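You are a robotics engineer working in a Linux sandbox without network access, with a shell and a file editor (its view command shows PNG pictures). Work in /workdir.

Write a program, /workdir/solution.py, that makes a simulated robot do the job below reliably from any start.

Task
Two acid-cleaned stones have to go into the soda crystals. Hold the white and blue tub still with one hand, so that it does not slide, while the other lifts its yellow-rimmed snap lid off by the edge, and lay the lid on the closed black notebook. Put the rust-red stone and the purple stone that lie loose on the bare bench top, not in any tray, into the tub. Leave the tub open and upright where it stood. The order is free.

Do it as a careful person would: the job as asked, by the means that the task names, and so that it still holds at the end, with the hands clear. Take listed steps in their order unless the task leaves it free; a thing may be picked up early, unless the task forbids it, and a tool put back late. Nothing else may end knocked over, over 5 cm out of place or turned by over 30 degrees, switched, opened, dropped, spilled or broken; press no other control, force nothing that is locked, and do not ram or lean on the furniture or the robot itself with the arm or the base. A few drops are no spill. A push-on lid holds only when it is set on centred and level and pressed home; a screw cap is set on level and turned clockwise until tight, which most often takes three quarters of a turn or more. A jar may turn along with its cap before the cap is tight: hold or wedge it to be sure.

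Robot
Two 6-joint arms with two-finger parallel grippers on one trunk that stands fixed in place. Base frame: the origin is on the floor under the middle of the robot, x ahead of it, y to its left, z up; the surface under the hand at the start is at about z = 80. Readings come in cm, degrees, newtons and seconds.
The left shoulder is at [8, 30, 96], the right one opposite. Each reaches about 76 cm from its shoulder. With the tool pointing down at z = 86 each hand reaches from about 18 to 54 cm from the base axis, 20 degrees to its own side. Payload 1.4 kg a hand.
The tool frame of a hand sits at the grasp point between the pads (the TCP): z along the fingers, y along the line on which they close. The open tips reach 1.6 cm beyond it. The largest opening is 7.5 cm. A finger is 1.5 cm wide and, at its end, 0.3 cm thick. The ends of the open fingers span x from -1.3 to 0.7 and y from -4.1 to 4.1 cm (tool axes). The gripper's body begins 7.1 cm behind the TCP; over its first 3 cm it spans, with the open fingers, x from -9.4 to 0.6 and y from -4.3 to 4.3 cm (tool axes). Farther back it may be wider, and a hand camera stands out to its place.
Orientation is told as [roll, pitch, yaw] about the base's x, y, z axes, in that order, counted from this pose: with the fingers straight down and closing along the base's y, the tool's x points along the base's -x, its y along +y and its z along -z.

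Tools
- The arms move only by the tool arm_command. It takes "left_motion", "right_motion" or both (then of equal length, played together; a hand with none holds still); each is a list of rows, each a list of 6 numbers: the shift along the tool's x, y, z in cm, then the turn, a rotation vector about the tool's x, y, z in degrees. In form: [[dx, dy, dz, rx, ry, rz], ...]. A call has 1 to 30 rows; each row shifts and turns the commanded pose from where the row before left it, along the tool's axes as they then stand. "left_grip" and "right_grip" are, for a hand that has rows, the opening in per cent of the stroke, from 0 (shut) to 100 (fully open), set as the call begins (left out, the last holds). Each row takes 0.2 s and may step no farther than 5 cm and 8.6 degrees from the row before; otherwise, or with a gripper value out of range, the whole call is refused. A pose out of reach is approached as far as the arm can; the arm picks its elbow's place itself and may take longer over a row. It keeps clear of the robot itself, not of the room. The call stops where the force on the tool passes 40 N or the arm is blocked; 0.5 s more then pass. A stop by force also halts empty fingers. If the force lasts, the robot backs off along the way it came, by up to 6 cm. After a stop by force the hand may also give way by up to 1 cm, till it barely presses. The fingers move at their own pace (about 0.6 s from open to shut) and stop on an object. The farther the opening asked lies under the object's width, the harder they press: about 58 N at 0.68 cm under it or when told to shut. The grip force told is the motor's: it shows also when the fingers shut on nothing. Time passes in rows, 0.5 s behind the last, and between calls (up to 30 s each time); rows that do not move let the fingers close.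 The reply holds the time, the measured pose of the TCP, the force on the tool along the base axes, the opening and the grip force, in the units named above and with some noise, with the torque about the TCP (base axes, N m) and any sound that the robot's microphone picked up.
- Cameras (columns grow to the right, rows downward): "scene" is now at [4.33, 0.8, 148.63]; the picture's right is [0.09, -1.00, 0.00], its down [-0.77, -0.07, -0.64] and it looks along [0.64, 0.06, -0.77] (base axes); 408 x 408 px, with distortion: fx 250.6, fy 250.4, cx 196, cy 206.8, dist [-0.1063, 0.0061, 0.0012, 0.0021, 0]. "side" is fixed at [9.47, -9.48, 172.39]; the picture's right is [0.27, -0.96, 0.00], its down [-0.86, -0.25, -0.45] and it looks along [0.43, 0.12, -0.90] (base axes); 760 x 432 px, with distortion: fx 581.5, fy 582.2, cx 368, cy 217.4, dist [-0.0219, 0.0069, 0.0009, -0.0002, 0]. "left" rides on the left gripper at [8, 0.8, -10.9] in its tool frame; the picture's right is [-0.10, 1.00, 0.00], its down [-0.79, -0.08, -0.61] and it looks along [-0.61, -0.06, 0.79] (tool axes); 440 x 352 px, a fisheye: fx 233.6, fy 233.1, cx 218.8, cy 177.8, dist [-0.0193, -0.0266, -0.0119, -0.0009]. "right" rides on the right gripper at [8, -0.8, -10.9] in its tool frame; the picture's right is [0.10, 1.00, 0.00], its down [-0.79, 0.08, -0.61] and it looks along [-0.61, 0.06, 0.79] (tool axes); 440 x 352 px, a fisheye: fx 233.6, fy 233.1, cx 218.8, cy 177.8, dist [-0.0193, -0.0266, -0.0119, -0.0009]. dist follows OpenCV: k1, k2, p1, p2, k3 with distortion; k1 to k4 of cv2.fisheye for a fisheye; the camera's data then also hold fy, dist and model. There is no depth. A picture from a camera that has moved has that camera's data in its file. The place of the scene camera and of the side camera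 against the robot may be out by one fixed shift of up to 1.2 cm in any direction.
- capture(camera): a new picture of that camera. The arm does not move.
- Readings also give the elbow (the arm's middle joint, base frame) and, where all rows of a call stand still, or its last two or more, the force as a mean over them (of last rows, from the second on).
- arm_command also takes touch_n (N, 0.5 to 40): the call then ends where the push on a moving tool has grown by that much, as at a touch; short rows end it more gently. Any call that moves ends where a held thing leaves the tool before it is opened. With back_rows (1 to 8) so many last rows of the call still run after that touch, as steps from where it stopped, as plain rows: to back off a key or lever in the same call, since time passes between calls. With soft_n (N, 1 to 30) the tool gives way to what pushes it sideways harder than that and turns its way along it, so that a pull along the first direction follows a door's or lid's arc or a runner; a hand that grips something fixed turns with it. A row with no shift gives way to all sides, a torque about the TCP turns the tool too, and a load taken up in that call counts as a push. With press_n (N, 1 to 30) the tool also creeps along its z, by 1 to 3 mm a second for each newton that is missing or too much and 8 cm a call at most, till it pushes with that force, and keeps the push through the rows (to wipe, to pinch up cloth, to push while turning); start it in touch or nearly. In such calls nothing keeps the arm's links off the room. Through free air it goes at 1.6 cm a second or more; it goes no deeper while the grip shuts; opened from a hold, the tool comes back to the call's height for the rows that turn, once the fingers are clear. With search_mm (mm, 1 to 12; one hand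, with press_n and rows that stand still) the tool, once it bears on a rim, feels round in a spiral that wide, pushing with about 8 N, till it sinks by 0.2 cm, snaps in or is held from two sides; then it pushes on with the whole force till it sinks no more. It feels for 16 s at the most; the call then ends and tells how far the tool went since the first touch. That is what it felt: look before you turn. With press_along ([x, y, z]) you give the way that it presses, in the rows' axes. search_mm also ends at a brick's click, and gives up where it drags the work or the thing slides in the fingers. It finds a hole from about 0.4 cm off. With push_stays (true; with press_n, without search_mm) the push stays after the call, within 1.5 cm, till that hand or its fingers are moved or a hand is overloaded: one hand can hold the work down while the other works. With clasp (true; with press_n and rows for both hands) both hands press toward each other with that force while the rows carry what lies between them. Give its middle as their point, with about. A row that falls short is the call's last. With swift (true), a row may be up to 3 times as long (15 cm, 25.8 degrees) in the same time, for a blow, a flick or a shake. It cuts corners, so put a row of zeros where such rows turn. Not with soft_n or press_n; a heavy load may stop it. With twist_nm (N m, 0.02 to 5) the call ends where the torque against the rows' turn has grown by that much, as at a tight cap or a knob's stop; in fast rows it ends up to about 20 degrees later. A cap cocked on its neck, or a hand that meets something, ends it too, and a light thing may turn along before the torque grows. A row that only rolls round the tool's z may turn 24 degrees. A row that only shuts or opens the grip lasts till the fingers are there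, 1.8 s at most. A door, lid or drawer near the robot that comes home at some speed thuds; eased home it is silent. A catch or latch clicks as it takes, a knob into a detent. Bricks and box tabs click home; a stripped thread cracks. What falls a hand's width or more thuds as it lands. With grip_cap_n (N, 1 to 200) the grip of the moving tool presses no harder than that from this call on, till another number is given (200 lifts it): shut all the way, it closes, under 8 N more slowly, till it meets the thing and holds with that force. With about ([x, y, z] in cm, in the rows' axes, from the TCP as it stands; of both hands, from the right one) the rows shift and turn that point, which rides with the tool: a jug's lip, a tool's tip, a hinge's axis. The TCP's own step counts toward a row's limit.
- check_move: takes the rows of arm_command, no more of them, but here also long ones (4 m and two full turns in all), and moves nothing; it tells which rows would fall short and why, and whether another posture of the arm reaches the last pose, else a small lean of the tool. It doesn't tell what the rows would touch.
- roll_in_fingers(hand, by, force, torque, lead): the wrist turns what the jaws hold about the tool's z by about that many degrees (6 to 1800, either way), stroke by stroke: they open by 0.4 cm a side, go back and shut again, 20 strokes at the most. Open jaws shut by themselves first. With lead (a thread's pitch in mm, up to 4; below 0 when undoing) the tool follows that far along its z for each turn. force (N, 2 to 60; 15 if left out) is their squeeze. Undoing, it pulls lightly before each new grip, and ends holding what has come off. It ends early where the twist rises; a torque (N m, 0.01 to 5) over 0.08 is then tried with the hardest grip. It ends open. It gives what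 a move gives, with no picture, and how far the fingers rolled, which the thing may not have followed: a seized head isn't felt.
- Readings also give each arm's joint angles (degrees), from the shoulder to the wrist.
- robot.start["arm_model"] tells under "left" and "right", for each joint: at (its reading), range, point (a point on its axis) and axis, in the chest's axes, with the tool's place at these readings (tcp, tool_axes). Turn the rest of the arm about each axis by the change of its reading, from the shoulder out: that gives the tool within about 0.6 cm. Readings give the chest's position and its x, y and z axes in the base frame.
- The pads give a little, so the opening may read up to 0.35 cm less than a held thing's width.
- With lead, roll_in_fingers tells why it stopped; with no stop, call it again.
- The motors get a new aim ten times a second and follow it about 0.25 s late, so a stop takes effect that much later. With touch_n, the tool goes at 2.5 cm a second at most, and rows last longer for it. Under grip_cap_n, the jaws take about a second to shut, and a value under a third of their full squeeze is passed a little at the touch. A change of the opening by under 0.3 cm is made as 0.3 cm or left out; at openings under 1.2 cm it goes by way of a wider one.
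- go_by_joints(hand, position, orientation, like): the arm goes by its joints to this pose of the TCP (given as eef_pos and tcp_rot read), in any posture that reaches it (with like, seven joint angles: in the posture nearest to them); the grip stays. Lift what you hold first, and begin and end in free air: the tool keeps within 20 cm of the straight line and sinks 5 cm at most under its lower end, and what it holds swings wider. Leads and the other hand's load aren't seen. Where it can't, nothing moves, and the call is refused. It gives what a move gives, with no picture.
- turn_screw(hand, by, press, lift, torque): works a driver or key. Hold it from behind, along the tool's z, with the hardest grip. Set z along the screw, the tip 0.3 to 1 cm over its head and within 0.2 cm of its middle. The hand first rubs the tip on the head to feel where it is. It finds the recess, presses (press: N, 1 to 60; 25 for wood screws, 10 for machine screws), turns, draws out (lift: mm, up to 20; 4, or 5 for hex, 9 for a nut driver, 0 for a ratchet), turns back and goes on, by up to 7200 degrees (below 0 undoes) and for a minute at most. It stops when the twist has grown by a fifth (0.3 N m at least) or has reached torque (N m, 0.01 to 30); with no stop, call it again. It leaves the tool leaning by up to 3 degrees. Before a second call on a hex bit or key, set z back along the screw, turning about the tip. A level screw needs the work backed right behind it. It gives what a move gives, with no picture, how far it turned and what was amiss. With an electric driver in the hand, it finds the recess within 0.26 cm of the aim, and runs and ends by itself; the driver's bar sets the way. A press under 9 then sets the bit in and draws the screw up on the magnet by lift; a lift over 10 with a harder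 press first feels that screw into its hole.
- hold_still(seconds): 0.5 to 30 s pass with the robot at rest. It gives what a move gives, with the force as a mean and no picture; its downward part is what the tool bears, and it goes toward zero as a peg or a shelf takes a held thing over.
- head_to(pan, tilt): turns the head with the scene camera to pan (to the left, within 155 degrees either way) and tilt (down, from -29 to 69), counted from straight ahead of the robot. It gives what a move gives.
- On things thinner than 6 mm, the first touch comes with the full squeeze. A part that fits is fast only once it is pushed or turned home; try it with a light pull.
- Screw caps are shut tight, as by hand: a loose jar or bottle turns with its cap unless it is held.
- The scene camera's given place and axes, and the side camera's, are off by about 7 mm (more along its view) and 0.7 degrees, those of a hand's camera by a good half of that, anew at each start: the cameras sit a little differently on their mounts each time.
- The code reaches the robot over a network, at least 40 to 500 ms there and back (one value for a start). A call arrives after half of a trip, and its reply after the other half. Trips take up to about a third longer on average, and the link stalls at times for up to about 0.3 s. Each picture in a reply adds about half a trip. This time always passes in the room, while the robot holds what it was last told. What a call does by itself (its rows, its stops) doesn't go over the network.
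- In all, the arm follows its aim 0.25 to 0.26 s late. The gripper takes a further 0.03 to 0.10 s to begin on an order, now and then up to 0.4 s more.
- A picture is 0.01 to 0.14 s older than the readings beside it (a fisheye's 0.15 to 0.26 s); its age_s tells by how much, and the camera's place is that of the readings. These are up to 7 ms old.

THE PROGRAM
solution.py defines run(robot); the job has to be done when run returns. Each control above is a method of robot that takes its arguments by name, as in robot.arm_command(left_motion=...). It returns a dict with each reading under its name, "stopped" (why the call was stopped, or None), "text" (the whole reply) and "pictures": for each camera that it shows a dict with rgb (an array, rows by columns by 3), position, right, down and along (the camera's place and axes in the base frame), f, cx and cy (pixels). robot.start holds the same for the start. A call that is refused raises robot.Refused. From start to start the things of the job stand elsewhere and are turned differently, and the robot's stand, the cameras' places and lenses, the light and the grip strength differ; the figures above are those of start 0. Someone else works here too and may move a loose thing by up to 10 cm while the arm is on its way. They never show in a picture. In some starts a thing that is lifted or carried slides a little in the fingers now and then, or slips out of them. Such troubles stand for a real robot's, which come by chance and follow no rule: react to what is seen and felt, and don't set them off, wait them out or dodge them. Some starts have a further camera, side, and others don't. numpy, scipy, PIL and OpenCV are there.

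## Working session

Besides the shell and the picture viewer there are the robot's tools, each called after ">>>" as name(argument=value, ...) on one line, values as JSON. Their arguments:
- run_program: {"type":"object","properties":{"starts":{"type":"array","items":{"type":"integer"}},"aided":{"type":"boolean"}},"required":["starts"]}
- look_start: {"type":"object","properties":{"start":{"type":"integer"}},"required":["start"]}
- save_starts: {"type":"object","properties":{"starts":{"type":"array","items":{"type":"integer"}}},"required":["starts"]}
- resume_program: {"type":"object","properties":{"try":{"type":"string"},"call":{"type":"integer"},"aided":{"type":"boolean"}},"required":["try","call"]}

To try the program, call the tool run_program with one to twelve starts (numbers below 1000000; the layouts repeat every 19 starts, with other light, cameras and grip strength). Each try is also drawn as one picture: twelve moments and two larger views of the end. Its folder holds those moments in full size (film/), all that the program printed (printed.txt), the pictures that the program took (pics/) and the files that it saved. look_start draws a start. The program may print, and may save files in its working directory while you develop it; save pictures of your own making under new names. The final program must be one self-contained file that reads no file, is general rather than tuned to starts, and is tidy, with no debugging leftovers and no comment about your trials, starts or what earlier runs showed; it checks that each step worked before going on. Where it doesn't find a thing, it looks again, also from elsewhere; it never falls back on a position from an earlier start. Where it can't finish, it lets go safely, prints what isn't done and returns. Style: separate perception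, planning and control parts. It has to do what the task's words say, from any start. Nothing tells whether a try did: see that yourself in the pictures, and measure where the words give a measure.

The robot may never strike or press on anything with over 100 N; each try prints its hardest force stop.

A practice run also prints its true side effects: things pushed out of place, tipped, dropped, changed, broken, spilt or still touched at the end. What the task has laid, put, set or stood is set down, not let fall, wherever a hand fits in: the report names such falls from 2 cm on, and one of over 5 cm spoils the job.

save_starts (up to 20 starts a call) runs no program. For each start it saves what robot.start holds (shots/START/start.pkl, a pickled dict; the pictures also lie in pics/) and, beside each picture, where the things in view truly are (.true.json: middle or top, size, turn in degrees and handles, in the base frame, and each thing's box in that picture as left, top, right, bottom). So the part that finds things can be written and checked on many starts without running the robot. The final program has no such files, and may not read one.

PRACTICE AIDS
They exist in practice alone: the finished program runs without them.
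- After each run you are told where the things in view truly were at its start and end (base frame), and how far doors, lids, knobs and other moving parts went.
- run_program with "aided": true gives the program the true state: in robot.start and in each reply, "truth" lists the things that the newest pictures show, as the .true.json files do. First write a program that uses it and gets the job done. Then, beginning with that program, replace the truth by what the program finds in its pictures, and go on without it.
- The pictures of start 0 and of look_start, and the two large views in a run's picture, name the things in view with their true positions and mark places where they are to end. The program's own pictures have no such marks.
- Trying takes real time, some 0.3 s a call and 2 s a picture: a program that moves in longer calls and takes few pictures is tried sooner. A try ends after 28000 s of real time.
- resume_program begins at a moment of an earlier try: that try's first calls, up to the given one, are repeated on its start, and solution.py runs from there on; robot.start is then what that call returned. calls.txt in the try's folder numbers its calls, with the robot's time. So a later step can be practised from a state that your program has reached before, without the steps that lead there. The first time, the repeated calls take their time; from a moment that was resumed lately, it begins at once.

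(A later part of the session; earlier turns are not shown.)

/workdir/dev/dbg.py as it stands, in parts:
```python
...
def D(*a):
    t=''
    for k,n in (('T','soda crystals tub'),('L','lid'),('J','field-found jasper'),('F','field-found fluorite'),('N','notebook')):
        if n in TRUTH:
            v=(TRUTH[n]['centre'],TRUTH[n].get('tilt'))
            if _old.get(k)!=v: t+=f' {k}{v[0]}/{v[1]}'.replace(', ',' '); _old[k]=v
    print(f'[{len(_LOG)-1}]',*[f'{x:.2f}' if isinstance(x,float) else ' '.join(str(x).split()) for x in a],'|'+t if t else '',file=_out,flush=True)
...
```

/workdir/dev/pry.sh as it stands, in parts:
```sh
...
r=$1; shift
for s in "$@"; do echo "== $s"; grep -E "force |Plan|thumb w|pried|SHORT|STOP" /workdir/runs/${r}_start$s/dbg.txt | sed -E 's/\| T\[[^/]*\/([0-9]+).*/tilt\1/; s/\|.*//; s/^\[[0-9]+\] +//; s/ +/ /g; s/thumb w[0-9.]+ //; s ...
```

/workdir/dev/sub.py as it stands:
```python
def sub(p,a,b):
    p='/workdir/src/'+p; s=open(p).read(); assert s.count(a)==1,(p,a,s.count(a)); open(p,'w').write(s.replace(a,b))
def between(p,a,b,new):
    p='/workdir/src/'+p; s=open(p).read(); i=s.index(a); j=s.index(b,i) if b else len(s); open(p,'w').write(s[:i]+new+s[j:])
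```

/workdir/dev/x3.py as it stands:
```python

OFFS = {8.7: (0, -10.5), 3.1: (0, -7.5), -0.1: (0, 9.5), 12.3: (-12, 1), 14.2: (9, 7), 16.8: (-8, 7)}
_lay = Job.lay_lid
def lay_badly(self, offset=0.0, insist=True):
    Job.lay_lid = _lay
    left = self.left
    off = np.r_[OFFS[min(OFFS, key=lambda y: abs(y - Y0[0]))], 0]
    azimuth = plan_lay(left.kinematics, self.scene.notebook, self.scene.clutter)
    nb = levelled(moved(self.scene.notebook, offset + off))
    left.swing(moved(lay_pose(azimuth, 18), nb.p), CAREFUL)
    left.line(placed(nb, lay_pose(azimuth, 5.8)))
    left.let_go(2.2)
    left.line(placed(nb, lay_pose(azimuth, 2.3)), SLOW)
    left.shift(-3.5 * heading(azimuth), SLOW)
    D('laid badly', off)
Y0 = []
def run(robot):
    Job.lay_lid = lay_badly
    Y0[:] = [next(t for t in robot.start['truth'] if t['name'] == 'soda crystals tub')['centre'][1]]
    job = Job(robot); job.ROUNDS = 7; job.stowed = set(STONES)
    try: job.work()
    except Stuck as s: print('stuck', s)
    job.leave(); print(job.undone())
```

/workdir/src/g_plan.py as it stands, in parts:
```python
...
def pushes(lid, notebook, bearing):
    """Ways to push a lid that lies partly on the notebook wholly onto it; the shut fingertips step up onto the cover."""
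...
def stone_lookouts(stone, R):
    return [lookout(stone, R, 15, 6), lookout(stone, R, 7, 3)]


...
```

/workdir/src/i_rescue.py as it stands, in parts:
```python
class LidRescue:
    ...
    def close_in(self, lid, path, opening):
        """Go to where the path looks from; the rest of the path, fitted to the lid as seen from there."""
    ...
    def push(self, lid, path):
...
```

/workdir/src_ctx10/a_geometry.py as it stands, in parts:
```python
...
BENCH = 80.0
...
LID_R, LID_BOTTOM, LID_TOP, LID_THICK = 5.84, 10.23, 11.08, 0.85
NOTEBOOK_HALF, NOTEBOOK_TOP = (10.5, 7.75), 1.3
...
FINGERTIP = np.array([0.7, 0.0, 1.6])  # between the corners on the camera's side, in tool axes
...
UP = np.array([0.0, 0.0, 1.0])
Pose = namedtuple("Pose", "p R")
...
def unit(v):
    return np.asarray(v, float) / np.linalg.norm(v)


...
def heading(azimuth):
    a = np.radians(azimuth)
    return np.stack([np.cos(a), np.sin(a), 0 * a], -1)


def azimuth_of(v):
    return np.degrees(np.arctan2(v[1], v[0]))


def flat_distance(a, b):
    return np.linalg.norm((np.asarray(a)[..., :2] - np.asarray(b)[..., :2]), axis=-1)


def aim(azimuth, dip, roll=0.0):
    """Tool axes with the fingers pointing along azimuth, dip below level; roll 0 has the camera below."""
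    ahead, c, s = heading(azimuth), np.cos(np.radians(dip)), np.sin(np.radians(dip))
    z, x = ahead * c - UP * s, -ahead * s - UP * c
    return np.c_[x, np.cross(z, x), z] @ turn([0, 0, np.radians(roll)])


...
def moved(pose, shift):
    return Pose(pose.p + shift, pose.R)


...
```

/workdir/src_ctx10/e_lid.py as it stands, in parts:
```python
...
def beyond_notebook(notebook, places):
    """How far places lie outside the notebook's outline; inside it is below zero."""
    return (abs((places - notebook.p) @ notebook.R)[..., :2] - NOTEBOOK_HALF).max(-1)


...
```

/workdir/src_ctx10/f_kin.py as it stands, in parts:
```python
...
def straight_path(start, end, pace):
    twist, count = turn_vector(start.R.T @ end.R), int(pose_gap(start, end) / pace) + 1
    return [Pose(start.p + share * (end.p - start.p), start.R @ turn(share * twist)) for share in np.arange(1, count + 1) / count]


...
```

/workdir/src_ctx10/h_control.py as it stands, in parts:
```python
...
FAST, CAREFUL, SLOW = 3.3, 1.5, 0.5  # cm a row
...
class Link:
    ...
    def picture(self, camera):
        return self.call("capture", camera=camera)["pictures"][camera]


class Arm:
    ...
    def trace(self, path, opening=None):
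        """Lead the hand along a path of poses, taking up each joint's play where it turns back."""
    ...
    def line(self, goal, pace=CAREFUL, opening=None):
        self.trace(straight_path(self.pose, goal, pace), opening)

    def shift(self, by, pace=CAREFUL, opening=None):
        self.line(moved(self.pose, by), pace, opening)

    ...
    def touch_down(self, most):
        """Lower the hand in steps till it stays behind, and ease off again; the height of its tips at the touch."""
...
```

>>> run_program(starts=[216,217,222,220,213], aided=true)

```text
start 216: the program ran to its end; ended at 157 s after 115 calls; force stops 0; side effects: none; picture: runs/056_start216/film.png
truly, at the start (base frame, cm): soda crystals tub middle [39.9, 8.7, 85.4], turned 110.0 degrees; field-found jasper middle [39.1, -8.9, 81.4], turned -33.0 degrees; field-found fluorite middle [46.1, -4.0, 81.4], turned -136.0 degrees; notebook middle [47.0, 40.0, 80.6], turned -90.0 degrees; lid middle [39.9, 8.7, 90.6], turned 110.0 degrees; microfibre cloth middle [48.1, -50.1, 80.3], its own corners [[31.5, -33.1, 80.3], [31.3, -65.5, 80.4], [63.6, -66.3, 80.3], [63.8, -34.0, 80.5]], 100% lying open; nail brush middle [66.0, -36.0, 81.7], turned -80.0 degrees; green stilbite note middle [66.2, 33.4, 80.8], its own corners [[64.0, 36.4, 80.8], [63.9, 30.6, 80.8], [69.1, 31.7, 80.8], [68.8, 35.5, 80.8]], 100% lying open; peach stilbite on basalt middle [66.8, 33.2, 82.0], turned -90.0 degrees; green bismuth note middle [67.4, 27.0, 80.8], its own corners [[65.1, 29.3, 80.9], [64.6, 25.1, 80.8], [69.8, 24.3, 80.8], [69.6, 29.8, 80.8]], 100% lying open; bismuth crystal middle [67.2, 25.6, 81.6], turned -90.0 degrees; red agate geode middle [66.5, 40.5, 81.9], turned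 -90.0 degrees; big amethyst cluster middle [66.2, 17.7, 82.9], turned -90.0 degrees; narrow geode half middle [67.6, 43.2, 81.7], turned -90.0 degrees; alabaster slab middle [70.9, 27.0, 81.4], turned -90.0 degrees; long dark amethyst middle [70.5, 20.9, 82.4], turned -90.0 degrees
truly, at the end (base frame, cm): soda crystals tub middle [40.0, 8.1, 85.4], turned 110.0 degrees; field-found jasper middle [39.1, -8.9, 81.4], turned -33.0 degrees; field-found fluorite middle [46.1, -4.0, 81.4], turned -136.0 degrees; lid middle [45.1, 38.1, 81.8], turned 135.0 degrees; notebook middle [47.0, 40.0, 80.6], turned -90.0 degrees; microfibre cloth middle [48.1, -50.1, 80.3], its own corners [[31.5, -33.1, 80.3], [31.3, -65.5, 80.4], [63.6, -66.3, 80.3], [63.8, -34.0, 80.5]], 100% lying open; nail brush middle [66.0, -36.0, 81.7], turned -80.0 degrees; peach stilbite on basalt middle [66.8, 33.2, 82.0], turned -90.0 degrees; red agate geode middle [66.5, 40.5, 81.9], turned -90.0 degrees; green stilbite note middle [66.2, 33.4, 80.8], its own corners [[64.0, 36.4, 80.8], [63.9, 30.6, 80.8], [69.1, 31.7, 80.8], [68.8, 35.5, 80.8]], 100% lying open; narrow geode half middle [67.6, 43.2, 81.7], turned -90.0 degrees; bismuth crystal middle [67.2, 25.6, 81.6], turned -90.0 degrees; green bismuth note middle [67.4, 27.0, 80.8], its own corners [[65.1, 29.3, 80.9], [64.6, 25.1, 80.8], [69.8, 24.3, 80.8], [69.6, 29.8, 80.8]], 100% lying open; dark blue dyed geode half middle [66.1, 49.9, 81.7], turned -90.0 degrees; wide pink geode half middle [72.2, 43.1, 82.2], turned -90.0 degrees; blue agate slice middle [71.4, 36.5, 81.1], turned -90.0 degrees
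[]

start 217: the program ran to its end; ended at 148 s after 114 calls; force stops 0; side effects: none; picture: runs/056_start217/film.png
truly, at the start (base frame, cm): soda crystals tub middle [49.1, 3.1, 85.4], turned -16.0 degrees; field-found jasper middle [47.5, -15.0, 81.4], turned 105.0 degrees; field-found fluorite middle [68.7, -11.7, 81.4], turned 174.0 degrees; notebook middle [52.0, 35.0, 80.6], turned -90.0 degrees; lid middle [49.1, 3.1, 90.6], turned -16.0 degrees; microfibre cloth middle [53.1, -55.1, 80.3], its own corners [[36.5, -38.1, 80.3], [36.3, -70.5, 80.4], [68.6, -71.3, 80.3], [68.8, -39.0, 80.5]], 100% lying open; green stilbite note middle [71.2, 28.4, 80.8], its own corners [[69.0, 31.4, 80.8], [68.9, 25.6, 80.8], [74.1, 26.7, 80.8], [73.8, 30.5, 80.8]], 100% lying open; peach stilbite on basalt middle [71.8, 28.2, 82.0], turned -90.0 degrees; red agate geode middle [71.5, 35.5, 81.9], turned -90.0 degrees; small bismuth bar middle [70.3, 19.9, 81.2], turned -90.0 degrees; nail brush middle [71.0, -41.0, 81.7], turned -80.0 degrees; green bismuth note middle [72.4, 22.0, 80.8], its own corners [[70.1, 24.3, 80.9], [69.6, 20.1, 80.8], [74.8, 19.3, 80.8], [74.6, 24.8, 80.8]], 100% lying open; narrow geode half middle [72.6, 38.2, 81.7], turned -90.0 degrees; bismuth crystal middle [72.2, 20.6, 81.6], turned -90.0 degrees; dark blue dyed geode half middle [71.1, 44.9, 81.7], turned -90.0 degrees; big amethyst cluster middle [71.2, 12.7, 82.9], turned -90.0 degrees
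truly, at the end (base frame, cm): soda crystals tub middle [49.1, 2.8, 85.4], turned -15.0 degrees; field-found jasper middle [47.5, -15.0, 81.4], turned 105.0 degrees; field-found fluorite middle [68.7, -11.7, 81.4], turned 174.0 degrees; lid middle [51.5, 32.8, 81.8], turned 7.0 degrees; notebook middle [52.0, 35.0, 80.6], turned -90.0 degrees; microfibre cloth middle [53.1, -55.1, 80.3], its own corners [[36.5, -38.1, 80.3], [36.3, -70.5, 80.4], [68.6, -71.3, 80.3], [68.8, -39.0, 80.5]], 100% lying open; nail brush middle [71.0, -41.0, 81.7], turned -80.0 degrees; red agate geode middle [71.5, 35.5, 81.9], turned -90.0 degrees; dark blue dyed geode half middle [71.1, 44.9, 81.7], turned -90.0 degrees; narrow geode half middle [72.6, 38.2, 81.7], turned -90.0 degrees; peach stilbite on basalt middle [71.8, 28.2, 82.0], turned -90.0 degrees; green stilbite note middle [71.2, 28.4, 80.8], its own corners [[69.0, 31.4, 80.8], [68.9, 25.6, 80.8], [74.1, 26.7, 80.8], [73.8, 30.5, 80.8]], 100% lying open; pink geodes note middle [72.5, 45.3, 80.8], its own corners [[69.6, 47.6, 80.8], [70.4, 42.7, 80.8], [74.7, 42.7, 80.8], [75.5, 47.6, 80.8]], 100% lying open; teal dyed geode half middle [73.7, 47.2, 81.7], turned -90.0 degrees; small bismuth bar middle [70.3, 19.9, 81.2], turned -90.0 degrees; small grey geode half middle [75.4, 41.9, 81.6], turned -90.0 degrees
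[]

start 222: the program ran to its end; ended at 209 s after 147 calls; force stops 0; side effects: none; picture: runs/056_start222/film.png
truly, at the start (base frame, cm): soda crystals tub middle [46.9, -0.1, 85.4], turned -171.0 degrees; field-found jasper middle [58.6, -0.6, 81.4], turned 86.0 degrees; field-found fluorite middle [67.3, -2.0, 81.4], turned -122.0 degrees; notebook middle [52.0, 35.0, 80.6], turned -90.0 degrees; microfibre cloth middle [53.1, -55.1, 80.3], its own corners [[36.5, -38.1, 80.3], [36.3, -70.5, 80.4], [68.6, -71.3, 80.3], [68.8, -39.0, 80.5]], 100% lying open; lid middle [46.9, -0.1, 90.6], turned -171.0 degrees; green stilbite note middle [71.2, 28.4, 80.8], its own corners [[69.0, 31.4, 80.8], [68.9, 25.6, 80.8], [74.1, 26.7, 80.8], [73.8, 30.5, 80.8]], 100% lying open; peach stilbite on basalt middle [71.8, 28.2, 82.0], turned -90.0 degrees; red agate geode middle [71.5, 35.5, 81.9], turned -90.0 degrees; small bismuth bar middle [70.3, 19.9, 81.2], turned -90.0 degrees; nail brush middle [71.0, -41.0, 81.7], turned -80.0 degrees; green bismuth note middle [72.4, 22.0, 80.8], its own corners [[70.1, 24.3, 80.9], [69.6, 20.1, 80.8], [74.8, 19.3, 80.8], [74.6, 24.8, 80.8]], 100% lying open; narrow geode half middle [72.6, 38.2, 81.7], turned -90.0 degrees; bismuth crystal middle [72.2, 20.6, 81.6], turned -90.0 degrees; dark blue dyed geode half middle [71.1, 44.9, 81.7], turned -90.0 degrees; big amethyst cluster middle [71.2, 12.7, 82.9], turned -90.0 degrees
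truly, at the end (base frame, cm): soda crystals tub middle [46.9, -0.5, 85.4], turned -172.0 degrees; field-found jasper middle [58.6, -0.6, 81.4], turned 86.0 degrees; field-found fluorite middle [67.3, -2.0, 81.4], turned -122.0 degrees; lid middle [51.3, 35.1, 81.8], turned -149.0 degrees; notebook middle [52.0, 35.0, 80.6], turned -90.0 degrees; microfibre cloth middle [53.1, -55.1, 80.3], its own corners [[36.5, -38.1, 80.3], [36.3, -70.5, 80.4], [68.6, -71.3, 80.3], [68.8, -39.0, 80.5]], 100% lying open; nail brush middle [71.0, -41.0, 81.7], turned -80.0 degrees; red agate geode middle [71.5, 35.5, 81.9], turned -90.0 degrees; dark blue dyed geode half middle [71.1, 44.9, 81.7], turned -90.0 degrees; narrow geode half middle [72.6, 38.2, 81.7], turned -90.0 degrees; peach stilbite on basalt middle [71.8, 28.2, 82.0], turned -90.0 degrees; green stilbite note middle [71.2, 28.4, 80.8], its own corners [[69.0, 31.4, 80.8], [68.9, 25.6, 80.8], [74.1, 26.7, 80.8], [73.8, 30.5, 80.8]], 100% lying open; pink geodes note middle [72.5, 45.3, 80.8], its own corners [[69.6, 47.6, 80.8], [70.4, 42.7, 80.8], [74.7, 42.7, 80.8], [75.5, 47.6, 80.8]], 100% lying open; teal dyed geode half middle [73.7, 47.2, 81.7], turned -90.0 degrees
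[]

start 220: the program ran to its end; ended at 323 s after 257 calls; force stops 0; side effects: none; picture: runs/056_start220/film.png
truly, at the start (base frame, cm): soda crystals tub middle [43.7, 12.3, 85.4], turned 16.0 degrees; field-found jasper middle [48.4, -4.9, 81.4], turned 146.0 degrees; field-found fluorite middle [61.6, 9.1, 81.4], turned 29.0 degrees; notebook middle [52.0, 40.0, 80.6], turned -90.0 degrees; lid middle [43.7, 12.3, 90.6], turned 16.0 degrees; microfibre cloth middle [53.1, -50.1, 80.3], its own corners [[36.5, -33.1, 80.3], [36.3, -65.5, 80.4], [68.6, -66.3, 80.3], [68.8, -34.0, 80.5]], 100% lying open; small bismuth bar middle [70.3, 24.9, 81.2], turned -90.0 degrees; nail brush middle [71.0, -36.0, 81.7], turned -80.0 degrees; green stilbite note middle [71.2, 33.4, 80.8], its own corners [[69.0, 36.4, 80.8], [68.9, 30.6, 80.8], [74.1, 31.7, 80.8], [73.8, 35.5, 80.8]], 100% lying open; peach stilbite on basalt middle [71.8, 33.2, 82.0], turned -90.0 degrees; green bismuth note middle [72.4, 27.0, 80.8], its own corners [[70.1, 29.3, 80.9], [69.6, 25.1, 80.8], [74.8, 24.3, 80.8], [74.6, 29.8, 80.8]], 100% lying open; bismuth crystal middle [72.2, 25.6, 81.6], turned -90.0 degrees; red agate geode middle [71.5, 40.5, 81.9], turned -90.0 degrees; big amethyst cluster middle [71.2, 17.7, 82.9], turned -90.0 degrees; narrow geode half middle [72.6, 43.2, 81.7], turned -90.0 degrees; alabaster slab middle [75.9, 27.0, 81.4], turned -90.0 degrees
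truly, at the end (base frame, cm): soda crystals tub middle [44.0, 11.9, 85.4], turned 13.0 degrees; field-found jasper middle [48.4, -4.9, 81.4], turned 146.0 degrees; field-found fluorite middle [61.6, 9.1, 81.4], turned 29.0 degrees; lid middle [42.9, 38.9, 81.8], turned 42.0 degrees; notebook middle [52.0, 40.0, 80.6], turned -90.0 degrees; microfibre cloth middle [53.1, -50.1, 80.3], its own corners [[36.5, -33.1, 80.3], [36.3, -65.5, 80.4], [68.6, -66.3, 80.3], [68.8, -34.0, 80.5]], 100% lying open; nail brush middle [71.0, -36.0, 81.7], turned -80.0 degrees; peach stilbite on basalt middle [71.8, 33.2, 82.0], turned -90.0 degrees; red agate geode middle [71.5, 40.5, 81.9], turned -90.0 degrees; green stilbite note middle [71.2, 33.4, 80.8], its own corners [[69.0, 36.4, 80.8], [68.9, 30.6, 80.8], [74.1, 31.7, 80.8], [73.8, 35.5, 80.8]], 100% lying open; small bismuth bar middle [70.3, 24.9, 81.2], turned -90.0 degrees; narrow geode half middle [72.6, 43.2, 81.7], turned -90.0 degrees; dark blue dyed geode half middle [71.1, 49.9, 81.7], turned -90.0 degrees; bismuth crystal middle [72.2, 25.6, 81.6], turned -90.0 degrees; green bismuth note middle [72.4, 27.0, 80.8], its own corners [[70.1, 29.3, 80.9], [69.6, 25.1, 80.8], [74.8, 24.3, 80.8], [74.6, 29.8, 80.8]], 100% lying open; big amethyst cluster middle [71.2, 17.7, 82.9], turned -90.0 degrees
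Looking again, as the left hand doesn't find the bench.
Looking again, as the left hand doesn't find the bench.
Looking again, as the left hand doesn't find the bench.
Looking again, as the left hand doesn't find the bench.
Looking again, as the left hand doesn't find the bench.
["the lid isn't on the notebook"]

start 213: the program ran to its end; ended at 321 s after 253 calls; force stops 0; side effects: none; picture: runs/056_start213/film.png
truly, at the start (base frame, cm): soda crystals tub middle [53.0, 16.8, 85.4], turned -8.0 degrees; field-found jasper middle [43.3, -9.4, 81.4], turned 131.0 degrees; field-found fluorite middle [64.4, -7.5, 81.4], turned -88.0 degrees; notebook middle [47.0, 35.0, 80.6], turned -90.0 degrees; lid middle [53.0, 16.8, 90.6], turned -8.0 degrees; microfibre cloth middle [48.1, -55.1, 80.3], its own corners [[31.5, -38.1, 80.3], [31.3, -70.5, 80.4], [63.6, -71.3, 80.3], [63.8, -39.0, 80.5]], 100% lying open; green stilbite note middle [66.2, 28.4, 80.8], its own corners [[64.0, 31.4, 80.8], [63.9, 25.6, 80.8], [69.1, 26.7, 80.8], [68.8, 30.5, 80.8]], 100% lying open; peach stilbite on basalt middle [66.8, 28.2, 82.0], turned -90.0 degrees; red agate geode middle [66.5, 35.5, 81.9], turned -90.0 degrees; small bismuth bar middle [65.3, 19.9, 81.2], turned -90.0 degrees; nail brush middle [66.0, -41.0, 81.7], turned -80.0 degrees; green bismuth note middle [67.4, 22.0, 80.8], its own corners [[65.1, 24.3, 80.9], [64.6, 20.1, 80.8], [69.8, 19.3, 80.8], [69.6, 24.8, 80.8]], 100% lying open; narrow geode half middle [67.6, 38.2, 81.7], turned -90.0 degrees; bismuth crystal middle [67.2, 20.6, 81.6], turned -90.0 degrees; dark blue dyed geode half middle [66.1, 44.9, 81.7], turned -90.0 degrees; steel pin magnet middle [69.0,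 -19.0, 81.3], turned -90.0 degrees
truly, at the end (base frame, cm): soda crystals tub middle [53.2, 16.5, 85.4], turned -10.0 degrees; field-found jasper middle [43.3, -9.4, 81.4], turned 131.0 degrees; field-found fluorite middle [64.4, -7.5, 81.4], turned -88.0 degrees; notebook middle [47.4, 34.4, 80.6], turned -88.0 degrees; lid middle [36.3, 34.1, 81.6], turned -27.0 degrees; nail brush middle [66.0, -41.0, 81.7], turned -80.0 degrees; microfibre cloth middle [48.1, -55.1, 80.3], its own corners [[31.5, -38.1, 80.3], [31.3, -70.5, 80.4], [63.6, -71.3, 80.3], [63.8, -39.0, 80.5]], 100% lying open; red agate geode middle [66.5, 35.5, 81.9], turned -90.0 degrees; narrow geode half middle [67.6, 38.2, 81.7], turned -90.0 degrees; dark blue dyed geode half middle [66.1, 44.9, 81.7], turned -90.0 degrees; peach stilbite on basalt middle [66.8, 28.2, 82.0], turned -90.0 degrees; green stilbite note middle [66.2, 28.4, 80.8], its own corners [[64.0, 31.4, 80.8], [63.9, 25.6, 80.8], [69.1, 26.7, 80.8], [68.8, 30.5, 80.8]], 100% lying open; pink geodes note middle [67.5, 45.3, 80.8], its own corners [[64.6, 47.6, 80.8], [65.4, 42.7, 80.8], [69.7, 42.7, 80.8], [70.5, 47.6, 80.8]], 100% lying open; teal dyed geode half middle [68.7, 47.2, 81.7], turned -90.0 degrees; small grey geode half middle [70.4, 41.9, 81.6], turned -90.0 degrees; wide pink geode half middle [72.2, 38.1, 82.2], turned -90.0 degrees
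Looking again, as the left hand doesn't find the bench.
Looking again, as the left hand doesn't find the bench.
Looking again, as the left hand doesn't find the bench.
["the lid isn't on the notebook"]
```

```bash
cd /workdir && for s in 216 217 222 220 213; do echo "== $s"; sed -n '/laid badly/,$p' runs/056_start$s/dbg.txt | sed -E 's/(rust|purp) \[[^]]*\] [0-9.]+//g; s/ +/ /g' | cut -c1-150 | head -22; done
```

```text
== 216
[18] laid badly [ 0. -10.5 0. ] | L[46.8 28.0 81.2]/7
[19] scene 0.83 foot [41.99 8.33] nb [48.75 39.75] lid [48.25 28. 82.15] 
[20] scene 0.83 foot [39.9 9.14] nb [46.75 40.5 ] lid [46.25 28.75 82.15] 
[22] loose lid [47.59 28.02 81.73] [-0.05 -0.15 0.99] False tub [40.49 8.16 79.87] 0.94 
[22] push [47.8 20.58 81.75] az-3/dip68 [47.54 32.88 83.05] 
[23] close [47.26 27.78 81.31] [-0.04 -0.14 0.99] error [-0.36 -0.27 -0.33] 
[23] touch 80.08 [0.62 0.56 0.5 0.63 0.56 0.07 0.09] [-1. 0. 9.] 
[25] pushed | L[45.2 37.9 81.8]/0
[26] scene 0.83 foot [39.9 9.14] nb [46.75 40.5 ] lid [45. 39.25 82.15] | L[45.1 38.1 81.8]/0
== 217
[18] laid badly [ 0. -7.5 0. ] | L[51.0 25.5 81.5]/10
[19] scene 0.83 foot [49.88 2.32] nb [51.75 33.5 ] lid [50.75 24.5 82.15] 
[20] scene 0.82 foot [49.24 3.57] nb [51. 34.75] lid [50.25 25.75 82.15] 
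[22] loose lid [51.4 24.98 81.43] [-0.01 -0.14 0.99] False tub [49.72 1.98 80.48] 0.91 
[22] push [51.38 17.53 81.75] az-6/dip68 [51.47 26.52 83.05] 
[23] close [51.37 25.14 81.24] [-0.01 -0.14 0.99] error [-0.04 0.16 -0.19] 
[23] touch 79.87 [0.43 0.59 0.63 0.64 0.6 0.44 0.03 0.06] [ 1. -0. 9.] 
[25] pushed | L[51.5 32.8 81.8]/0
[26] scene 0.79 foot [49.24 3.56] nb [51. 34.75] lid [51. 33.25 82.15] 
== 222
[18] laid badly [0. 9.5 0. ] | L[51.4 44.0 81.6]/11
[18] SHORT left row 4: joint 4 at its end (1 is at the shoulder); short by 1.9 cm and 1.0 degrees) 
[19] scene 0.84 foot [48.66 -1.29] nb [53. 34.25] lid [52.5 43.75 82.15] 
[20] scene 0.85 foot [47.35 0.01] nb [51.75 35.5 ] lid [51.25 45. 82.15] 
[22] loose lid [51.34 43.32 80.6 ] [-0.01 -0.21 -0.98] False tub None 0.00 
[22] push [50.99 50.77 81.75] az16/dip68 [51.45 42.14 83.05] 
[23] close [51.54 43.76 80.86] [0.02 0.21 0.98] error [0.19 0.46 0.3 ] 
[23] touch 79.59 [0.48 0.54 0.71 0.54 0.6 0.46 0.69 0.02 0.02] [1. 0. 7.] 
[25] pushed | L[51.8 40.1 83.7]/34
[26] scene 0.86 foot [47.33 0.02] nb [51.75 35.5 ] lid [51.75 40.5 82.15] | L[51.8 39.2 81.8]/0
[28] loose lid [51.64 38.65 80.76] [-0.02 0.01 -1. ] False tub [47.77 -1.4 80.41] 0.49 
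[28] push [50.8 46.03 81.75] az-9/dip68 [51.45 40.66 83.05] 
[29] close [51.87 38.79 81.09] [0.04 0.03 1. ] error [0.2 0.1 0.12] 
[29] touch 79.57 [0.37 0.65 0.72 0.49 0.6 0.61 0.51 0.03 0.02] [-1. 0. 7.] 
[31] pushed | L[51.4 35.4 81.8]/0
[32] scene 0.86 foot [47.34 0.01] nb [51.75 35.75] lid [51.25 36.5 82.15] | L[51.3 35.1 81.8]/0
== 220
[19] laid badly [-12 1 0] | L[39.0 39.4 81.1]/16
[20] scene 0.79 foot [44.01 11.72] nb [52.5 39.5] lid [37.75 38.75 82.15] 
[21] scene 0.79 foot [43.74 12.64] nb [52.25 40.5 ] lid [37.75 39.75 82.15] 
[23] loose lid [39.15 38.78 80.79] [ 0.25 -0.02 -0.97] False tub [44.58 10.97 80.28] 0.90 
[23] push [31.75 38.75 81.75] az15/dip68 [42.5 38.81 83.05] 
[24] close [39.24 39.28 80.66] [-0.25 0.02 0.97] error [ 0.07 0.5 -0.09] 
[24] TROUBLE the left hand doesn't find the bench | L[38.6 39.4 81.5]/32
[25] scene 0.80 foot [43.74 12.64] nb [52.25 40.25] lid [37.25 39.75 82.15] | L[38.7 39.4 81.0]/16
[27] loose lid [38.88 38.79 80.74] [ 0.25 -0.02 -0.97] False tub [44.58 11.01 80.31] 0.91 
[27] push [31.49 38.89 81.75] az-25/dip68 [42.5 38.71 83.05] 
[28] close [38.92 38.92 80.71] [-0.26 0.03 0.96] error [ 0.1 0.1 -0.12] 
[28] TROUBLE the left hand doesn't find the bench | L[38.2 39.4 81.4]/34
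[29] scene 0.79 foot [43.74 12.64] nb [52.25 40.5 ] lid [37. 39.75 82.15] | L[38.3 39.5 80.9]/16
[31] loose lid [38.47 38.81 80.69] [ 0.24 -0.01 -0.97] False tub [44.62 10.99 80.31] 0.89 
[31] push [31.06 38.82 81.75] az55/dip68 [42.52 38.86 83.05] 
[32] close [38.54 39.61 80.37] [-0.28 0.01 0.96] error [ 0.25 0.8 -0.55] 
[32] TROUBLE the left hand doesn't find the bench | L[38.2 39.5 80.9]/19
[33] scene 0.77 foot [43.74 12.64] nb [52.25 40.5 ] lid [36.75 39.5 82.15] | L[38.2 39.5 80.8]/16
[35] loose lid [38.42 38.83 80.57] [-0.25 0.03 0.97] False tub [44.6 11. 80.29] 0.90 
[35] push [30.43 38.86 81.66] az-5/dip48 [41.93 38.89 82.96] 
[36] close [38.66 39.05 80.5 ] [-0.27 0.03 0.96] error [ 0.33 0.2 -0.18] 
[36] SHORT left row 1: the arm would meet the robot's body; short by 0.3 cm and 0.0 degrees) 
== 213
[18] laid badly [-8 7 0] | L[39.8 40.9 81.6]/7
[18] SHORT left row 4: joint 4 at its end (1 is at the shoulder); short by 1.8 cm and 0.0 degrees) 
[19] scene 0.79 foot [54.07 15.57] nb [47.5 33.25] lid [40.5 39.5 82.15] dim [82.05 58.26] 0.72 
[20] scene 0.77 foot [53.83 17. ] nb [47.25 34.75] lid [40.25 40.75 82.15] 
[22] loose lid [39.03 40.7 80.15] [-0.01 0.09 1. ] False tub [54.47 15.24 77.67] 0.67 
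[22] push [35.12 47.01 81.75] az18/dip68 [40.39 38.63 83.05] 
[23] close [39.81 40.83 80.62] [-0. 0.08 1. ] error [0.76 0.16 0.54] 
[23] touch 79.29 [0.47 0.6 0.69 0.6 0.6 0.59 0.57 0.65 0.07 0.03] [-0. -0. 12.] 
[25] pushed | L[36.9 34.3 81.8]/0 N[47.4 34.4 80.6]/0
[26] scene 0.79 foot [53.83 17. ] nb [47.75 34. ] lid [37.25 34.5 82.15] | L[36.5 34.2 81.7]/15
[28] loose lid [35.52 34.12 80.41] [-0.18 -0.03 0.98] False tub [53.03 16.18 78.76] 0.74 
[28] push [28.19 35.06 81.75] az8/dip68 [36.41 34.02 83.05] 
[29] close [36.46 34.2 80.79] [-0.18 -0.03 0.98] error [0.97 0.09 0.35] 
[29] SHORT left row 2: the arm would meet the robot's body; short by 0.3 cm and 0.0 degrees) 
[29] TROUBLE the left hand doesn't find the bench 
[30] scene 0.78 foot [53.83 17. ] nb [47.5 34. ] lid [37.5 34.5 82.15] 
[32] loose lid [35.55 34.09 80.37] [-0.18 -0.03 0.98] False tub [53.25 16.07 78.6 ] 0.69 
[32] push [28.23 35.1 81.75] az-32/dip68 [36.38 33.96 83.05] 
[33] close [36.36 33.83 80.78] [-0.18 -0.01 0.98] error [ 0.82 -0.31 0.39] 
[33] TROUBLE the left hand doesn't find the bench | L[36.0 34.1 82.6]/27
[34] scene 0.76 foot [53.82 17. ] nb [47.5 34. ] lid [36.5 34. 82.15] | L[36.3 34.1 81.6]/15
[36] loose lid [35.28 34.07 80.35] [-0.17 -0.02 0.98] False tub [53.87 15.81 77.98] 0.74 
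```

View /workdir/runs/056_start213/film.png

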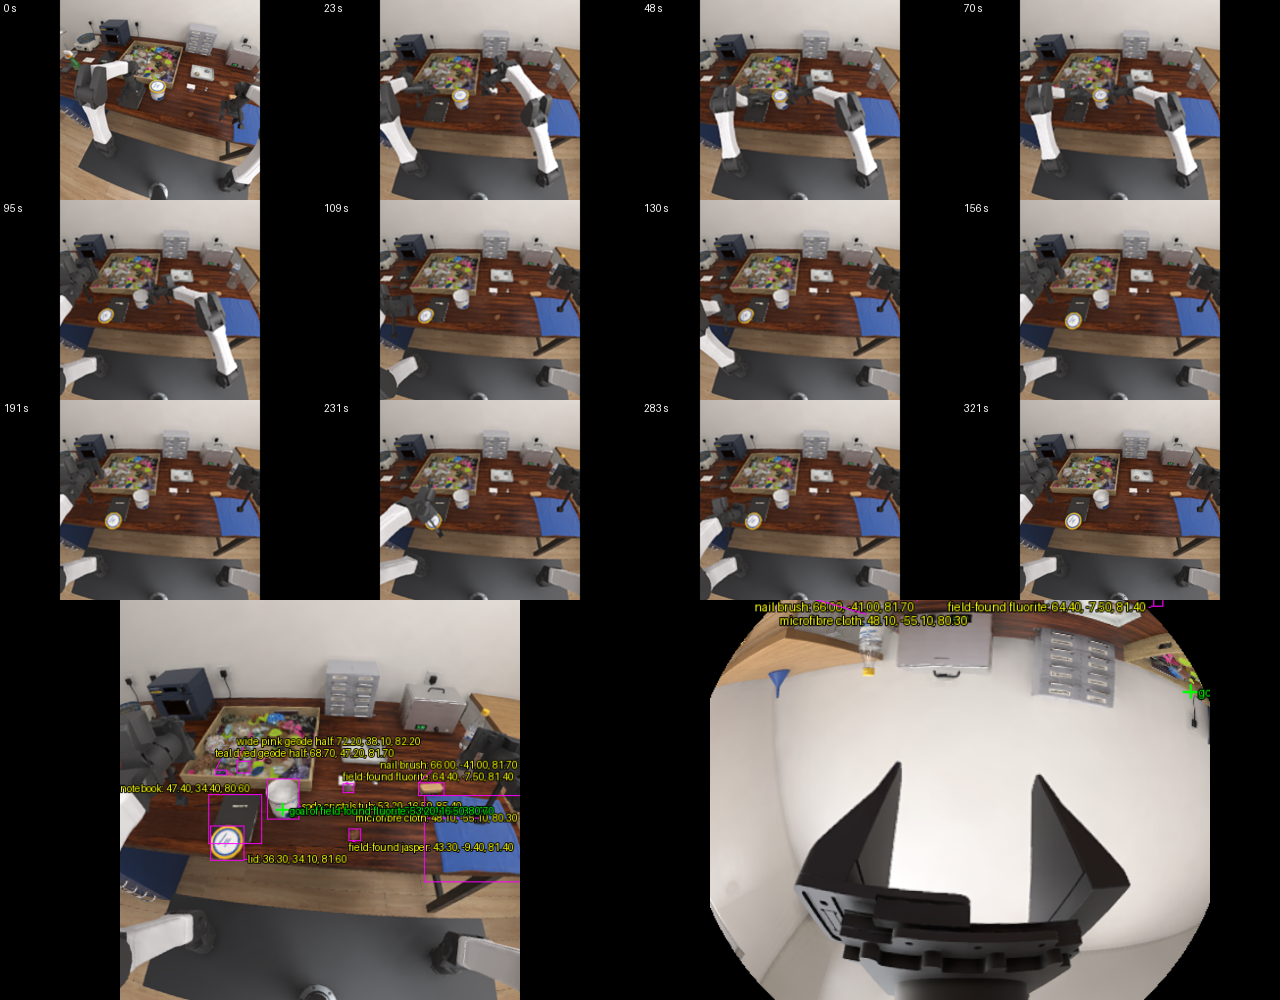

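```bash
cd /workdir && python3 - <<'E'
exec(open('/workdir/dev/sub.py').read())
between('g_plan.py','def pushes(','def grasp_pose','''def pushes(lid, notebook, bearing):
    """Ways to push a lid that lies partly on the notebook wholly onto it.

    The shut fingertips first feel for the cover beyond the lid; in pushing they step up onto it."""
    for along, offset, dip in product((-4, -2, 0, 2, 4), range(-60, 61, 20), (68, 58, 48)):
        goal, R = notebook.p + along * notebook.R[:, 0], aim(bearing + offset, dip)
        way = heading(azimuth_of(goal - lid.p))
        tips = np.vstack([lid.p + (LID_R + 3.5) * way, np.linspace(lid.p - (LID_R + 1.6) * way, goal - LID_R * way, 12)])
        outside = beyond_notebook(notebook, tips)
        tips[:, 2] = BENCH + np.interp(outside, (0.8, 2.8), (NOTEBOOK_TOP, 0))
        if beyond_notebook(notebook, lid.p + 2 * way) < beyond_notebook(notebook, lid.p) - 1 and outside[0] < -1.5:
            cost = (68 - dip) / 16 + abs(offset) / 70 + flat_distance(goal, lid.p) / 6
            yield cost, stone_lookouts(lid.p, R) + [Pose(tip - R @ FINGERTIP, R) for tip in tips]


''')
between('i_rescue.py','    def push(','    def attempt','''    def push(self, lid, path):
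        arm = self.arm
        _, feel, *path = self.close_in(lid, path, 4.0)
        arm.line(moved(feel, 4.5 * UP), opening=0.0)
        rise = arm.touch_down(7.0) + 0.25 - (feel.p + feel.R @ FINGERTIP)[2]
        path = [moved(pose, rise * UP) for pose in path]
        arm.shift(4 * UP)
        arm.line(moved(path[0], 5 * UP))
        #D arm.link.picture('left')
        arm.trace([step for start, end in zip([arm.pose] + path, path) for step in straight_path(start, end, SLOW)])
        #D arm.link.picture('left'); D('pushed')
        arm.shift(2 * UP + unit(path[0].p - path[-1].p), SLOW)

''')
E
sed -n '/^def pushes/,/^def grasp_pose/p' src/g_plan.py | tail -8; dev/build.sh dev/x3.py
```

```text
        outside = beyond_notebook(notebook, tips)
        tips[:, 2] = BENCH + np.interp(outside, (0.8, 2.8), (NOTEBOOK_TOP, 0))
        if beyond_notebook(notebook, lid.p + 2 * way) < beyond_notebook(notebook, lid.p) - 1 and outside[0] < -1.5:
            cost = (68 - dip) / 16 + abs(offset) / 70 + flat_distance(goal, lid.p) / 6
            yield cost, stone_lookouts(lid.p, R) + [Pose(tip - R @ FINGERTIP, R) for tip in tips]


def grasp_pose(stone, R):
```

>>> run_program(starts=[217,222,220,213], aided=true)

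```text
start 217: the program ran to its end; ended at 159 s after 122 calls; force stops 0; side effects: none; picture: runs/057_start217/film.png
truly, at the start (base frame, cm): soda crystals tub middle [49.1, 3.1, 85.4], turned -16.0 degrees; field-found jasper middle [47.5, -15.0, 81.4], turned 105.0 degrees; field-found fluorite middle [68.7, -11.7, 81.4], turned 174.0 degrees; notebook middle [52.0, 35.0, 80.6], turned -90.0 degrees; lid middle [49.1, 3.1, 90.6], turned -16.0 degrees; microfibre cloth middle [53.1, -55.1, 80.3], its own corners [[36.5, -38.1, 80.3], [36.3, -70.5, 80.4], [68.6, -71.3, 80.3], [68.8, -39.0, 80.5]], 100% lying open; green stilbite note middle [71.2, 28.4, 80.8], its own corners [[69.0, 31.4, 80.8], [68.9, 25.6, 80.8], [74.1, 26.7, 80.8], [73.8, 30.5, 80.8]], 100% lying open; peach stilbite on basalt middle [71.8, 28.2, 82.0], turned -90.0 degrees; red agate geode middle [71.5, 35.5, 81.9], turned -90.0 degrees; small bismuth bar middle [70.3, 19.9, 81.2], turned -90.0 degrees; nail brush middle [71.0, -41.0, 81.7], turned -80.0 degrees; green bismuth note middle [72.4, 22.0, 80.8], its own corners [[70.1, 24.3, 80.9], [69.6, 20.1, 80.8], [74.8, 19.3, 80.8], [74.6, 24.8, 80.8]], 100% lying open; narrow geode half middle [72.6, 38.2, 81.7], turned -90.0 degrees; bismuth crystal middle [72.2, 20.6, 81.6], turned -90.0 degrees; dark blue dyed geode half middle [71.1, 44.9, 81.7], turned -90.0 degrees; big amethyst cluster middle [71.2, 12.7, 82.9], turned -90.0 degrees
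truly, at the end (base frame, cm): soda crystals tub middle [49.3, 2.6, 85.4], turned -16.0 degrees; field-found jasper middle [47.5, -15.0, 81.4], turned 105.0 degrees; field-found fluorite middle [68.7, -11.7, 81.4], turned 174.0 degrees; lid middle [48.6, 33.3, 81.8], turned 7.0 degrees; notebook middle [52.0, 35.0, 80.6], turned -90.0 degrees; microfibre cloth middle [53.1, -55.1, 80.3], its own corners [[36.5, -38.1, 80.3], [36.3, -70.5, 80.4], [68.6, -71.3, 80.3], [68.8, -39.0, 80.5]], 100% lying open; nail brush middle [71.0, -41.0, 81.7], turned -80.0 degrees; red agate geode middle [71.5, 35.5, 81.9], turned -90.0 degrees; dark blue dyed geode half middle [71.1, 44.9, 81.7], turned -90.0 degrees; narrow geode half middle [72.6, 38.2, 81.7], turned -90.0 degrees; peach stilbite on basalt middle [71.8, 28.2, 82.0], turned -90.0 degrees; green stilbite note middle [71.2, 28.4, 80.8], its own corners [[69.0, 31.4, 80.8], [68.9, 25.6, 80.8], [74.1, 26.7, 80.8], [73.8, 30.5, 80.8]], 100% lying open; pink geodes note middle [72.5, 45.3, 80.8], its own corners [[69.6, 47.6, 80.8], [70.4, 42.7, 80.8], [74.7, 42.7, 80.8], [75.5, 47.6, 80.8]], 100% lying open; teal dyed geode half middle [73.7, 47.2, 81.7], turned -90.0 degrees; small bismuth bar middle [70.3, 19.9, 81.2], turned -90.0 degrees; small grey geode half middle [75.4, 41.9, 81.6], turned -90.0 degrees
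[]

start 222: the program ran to its end; ended at 176 s after 124 calls; force stops 0; side effects: none; picture: runs/057_start222/film.png
truly, at the start (base frame, cm): soda crystals tub middle [46.9, -0.1, 85.4], turned -171.0 degrees; field-found jasper middle [58.6, -0.6, 81.4], turned 86.0 degrees; field-found fluorite middle [67.3, -2.0, 81.4], turned -122.0 degrees; notebook middle [52.0, 35.0, 80.6], turned -90.0 degrees; microfibre cloth middle [53.1, -55.1, 80.3], its own corners [[36.5, -38.1, 80.3], [36.3, -70.5, 80.4], [68.6, -71.3, 80.3], [68.8, -39.0, 80.5]], 100% lying open; lid middle [46.9, -0.1, 90.6], turned -171.0 degrees; green stilbite note middle [71.2, 28.4, 80.8], its own corners [[69.0, 31.4, 80.8], [68.9, 25.6, 80.8], [74.1, 26.7, 80.8], [73.8, 30.5, 80.8]], 100% lying open; peach stilbite on basalt middle [71.8, 28.2, 82.0], turned -90.0 degrees; red agate geode middle [71.5, 35.5, 81.9], turned -90.0 degrees; small bismuth bar middle [70.3, 19.9, 81.2], turned -90.0 degrees; nail brush middle [71.0, -41.0, 81.7], turned -80.0 degrees; green bismuth note middle [72.4, 22.0, 80.8], its own corners [[70.1, 24.3, 80.9], [69.6, 20.1, 80.8], [74.8, 19.3, 80.8], [74.6, 24.8, 80.8]], 100% lying open; narrow geode half middle [72.6, 38.2, 81.7], turned -90.0 degrees; bismuth crystal middle [72.2, 20.6, 81.6], turned -90.0 degrees; dark blue dyed geode half middle [71.1, 44.9, 81.7], turned -90.0 degrees; big amethyst cluster middle [71.2, 12.7, 82.9], turned -90.0 degrees
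truly, at the end (base frame, cm): soda crystals tub middle [46.9, -0.5, 85.4], turned -172.0 degrees; field-found jasper middle [58.6, -0.6, 81.4], turned 86.0 degrees; field-found fluorite middle [67.3, -2.0, 81.4], turned -122.0 degrees; lid middle [51.8, 36.1, 81.8], turned -146.0 degrees; notebook middle [52.0, 35.0, 80.6], turned -90.0 degrees; microfibre cloth middle [53.1, -55.1, 80.3], its own corners [[36.5, -38.1, 80.3], [36.3, -70.5, 80.4], [68.6, -71.3, 80.3], [68.8, -39.0, 80.5]], 100% lying open; nail brush middle [71.0, -41.0, 81.7], turned -80.0 degrees; red agate geode middle [71.5, 35.5, 81.9], turned -90.0 degrees; dark blue dyed geode half middle [71.1, 44.9, 81.7], turned -90.0 degrees; narrow geode half middle [72.6, 38.2, 81.7], turned -90.0 degrees; peach stilbite on basalt middle [71.8, 28.2, 82.0], turned -90.0 degrees; green stilbite note middle [71.2, 28.4, 80.8], its own corners [[69.0, 31.4, 80.8], [68.9, 25.6, 80.8], [74.1, 26.7, 80.8], [73.8, 30.5, 80.8]], 100% lying open; pink geodes note middle [72.5, 45.3, 80.8], its own corners [[69.6, 47.6, 80.8], [70.4, 42.7, 80.8], [74.7, 42.7, 80.8], [75.5, 47.6, 80.8]], 100% lying open; teal dyed geode half middle [73.7, 47.2, 81.7], turned -90.0 degrees; small bismuth bar middle [70.3, 19.9, 81.2], turned -90.0 degrees; small grey geode half middle [75.4, 41.9, 81.6], turned -90.0 degrees
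[]

start 220: the program ran to its end; ended at 256 s after 192 calls; force stops 0; side effects: none; picture: runs/057_start220/film.png
truly, at the start (base frame, cm): soda crystals tub middle [43.7, 12.3, 85.4], turned 16.0 degrees; field-found jasper middle [48.4, -4.9, 81.4], turned 146.0 degrees; field-found fluorite middle [61.6, 9.1, 81.4], turned 29.0 degrees; notebook middle [52.0, 40.0, 80.6], turned -90.0 degrees; lid middle [43.7, 12.3, 90.6], turned 16.0 degrees; microfibre cloth middle [53.1, -50.1, 80.3], its own corners [[36.5, -33.1, 80.3], [36.3, -65.5, 80.4], [68.6, -66.3, 80.3], [68.8, -34.0, 80.5]], 100% lying open; small bismuth bar middle [70.3, 24.9, 81.2], turned -90.0 degrees; nail brush middle [71.0, -36.0, 81.7], turned -80.0 degrees; green stilbite note middle [71.2, 33.4, 80.8], its own corners [[69.0, 36.4, 80.8], [68.9, 30.6, 80.8], [74.1, 31.7, 80.8], [73.8, 35.5, 80.8]], 100% lying open; peach stilbite on basalt middle [71.8, 33.2, 82.0], turned -90.0 degrees; green bismuth note middle [72.4, 27.0, 80.8], its own corners [[70.1, 29.3, 80.9], [69.6, 25.1, 80.8], [74.8, 24.3, 80.8], [74.6, 29.8, 80.8]], 100% lying open; bismuth crystal middle [72.2, 25.6, 81.6], turned -90.0 degrees; red agate geode middle [71.5, 40.5, 81.9], turned -90.0 degrees; big amethyst cluster middle [71.2, 17.7, 82.9], turned -90.0 degrees; narrow geode half middle [72.6, 43.2, 81.7], turned -90.0 degrees; alabaster slab middle [75.9, 27.0, 81.4], turned -90.0 degrees
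truly, at the end (base frame, cm): soda crystals tub middle [44.1, 11.9, 85.4], turned 13.0 degrees; field-found jasper middle [48.4, -4.9, 81.4], turned 146.0 degrees; field-found fluorite middle [61.6, 9.1, 81.4], turned 29.0 degrees; lid middle [48.9, 36.3, 81.8], turned 28.0 degrees; notebook middle [53.3, 40.0, 80.6], turned -90.0 degrees; microfibre cloth middle [53.1, -50.1, 80.3], its own corners [[36.5, -33.1, 80.3], [36.3, -65.5, 80.4], [68.6, -66.3, 80.3], [68.8, -34.0, 80.5]], 100% lying open; nail brush middle [71.0, -36.0, 81.7], turned -80.0 degrees; red agate geode middle [71.5, 40.5, 81.9], turned -90.0 degrees; peach stilbite on basalt middle [71.8, 33.2, 82.0], turned -90.0 degrees; green stilbite note middle [71.2, 33.4, 80.8], its own corners [[69.0, 36.4, 80.8], [68.9, 30.6, 80.8], [74.1, 31.7, 80.8], [73.8, 35.5, 80.8]], 100% lying open; narrow geode half middle [72.6, 43.2, 81.7], turned -90.0 degrees; small bismuth bar middle [70.3, 24.9, 81.2], turned -90.0 degrees; dark blue dyed geode half middle [71.1, 49.9, 81.7], turned -90.0 degrees; bismuth crystal middle [72.2, 25.6, 81.6], turned -90.0 degrees; green bismuth note middle [72.4, 27.0, 80.8], its own corners [[70.1, 29.3, 80.9], [69.6, 25.1, 80.8], [74.8, 24.3, 80.8], [74.6, 29.8, 80.8]], 100% lying open; big amethyst cluster middle [71.2, 17.7, 82.9], turned -90.0 degrees
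[]

start 213: the program ran to its end; ended at 204 s after 157 calls; force stops 0; side effects: none; picture: runs/057_start213/film.png
truly, at the start (base frame, cm): soda crystals tub middle [53.0, 16.8, 85.4], turned -8.0 degrees; field-found jasper middle [43.3, -9.4, 81.4], turned 131.0 degrees; field-found fluorite middle [64.4, -7.5, 81.4], turned -88.0 degrees; notebook middle [47.0, 35.0, 80.6], turned -90.0 degrees; lid middle [53.0, 16.8, 90.6], turned -8.0 degrees; microfibre cloth middle [48.1, -55.1, 80.3], its own corners [[31.5, -38.1, 80.3], [31.3, -70.5, 80.4], [63.6, -71.3, 80.3], [63.8, -39.0, 80.5]], 100% lying open; green stilbite note middle [66.2, 28.4, 80.8], its own corners [[64.0, 31.4, 80.8], [63.9, 25.6, 80.8], [69.1, 26.7, 80.8], [68.8, 30.5, 80.8]], 100% lying open; peach stilbite on basalt middle [66.8, 28.2, 82.0], turned -90.0 degrees; red agate geode middle [66.5, 35.5, 81.9], turned -90.0 degrees; small bismuth bar middle [65.3, 19.9, 81.2], turned -90.0 degrees; nail brush middle [66.0, -41.0, 81.7], turned -80.0 degrees; green bismuth note middle [67.4, 22.0, 80.8], its own corners [[65.1, 24.3, 80.9], [64.6, 20.1, 80.8], [69.8, 19.3, 80.8], [69.6, 24.8, 80.8]], 100% lying open; narrow geode half middle [67.6, 38.2, 81.7], turned -90.0 degrees; bismuth crystal middle [67.2, 20.6, 81.6], turned -90.0 degrees; dark blue dyed geode half middle [66.1, 44.9, 81.7], turned -90.0 degrees; steel pin magnet middle [69.0, -19.0, 81.3], turned -90.0 degrees
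truly, at the end (base frame, cm): soda crystals tub middle [53.3, 16.4, 85.4], turned -11.0 degrees; field-found jasper middle [43.3, -9.4, 81.4], turned 131.0 degrees; field-found fluorite middle [64.4, -7.5, 81.4], turned -88.0 degrees; lid middle [44.1, 33.9, 81.8], turned -35.0 degrees; notebook middle [48.5, 34.4, 80.6], turned -88.0 degrees; nail brush middle [66.0, -41.0, 81.7], turned -80.0 degrees; microfibre cloth middle [48.1, -55.1, 80.3], its own corners [[31.5, -38.1, 80.3], [31.3, -70.5, 80.4], [63.6, -71.3, 80.3], [63.8, -39.0, 80.5]], 100% lying open; red agate geode middle [66.5, 35.5, 81.9], turned -90.0 degrees; narrow geode half middle [67.6, 38.2, 81.7], turned -90.0 degrees; dark blue dyed geode half middle [66.1, 44.9, 81.7], turned -90.0 degrees; peach stilbite on basalt middle [66.8, 28.2, 82.0], turned -90.0 degrees; green stilbite note middle [66.2, 28.4, 80.8], its own corners [[64.0, 31.4, 80.8], [63.9, 25.6, 80.8], [69.1, 26.7, 80.8], [68.8, 30.5, 80.8]], 100% lying open; pink geodes note middle [67.5, 45.3, 80.8], its own corners [[64.6, 47.6, 80.8], [65.4, 42.7, 80.8], [69.7, 42.7, 80.8], [70.5, 47.6, 80.8]], 100% lying open; teal dyed geode half middle [68.7, 47.2, 81.7], turned -90.0 degrees; small grey geode half middle [70.4, 41.9, 81.6], turned -90.0 degrees; wide pink geode half middle [72.2, 38.1, 82.2], turned -90.0 degrees
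[]
```

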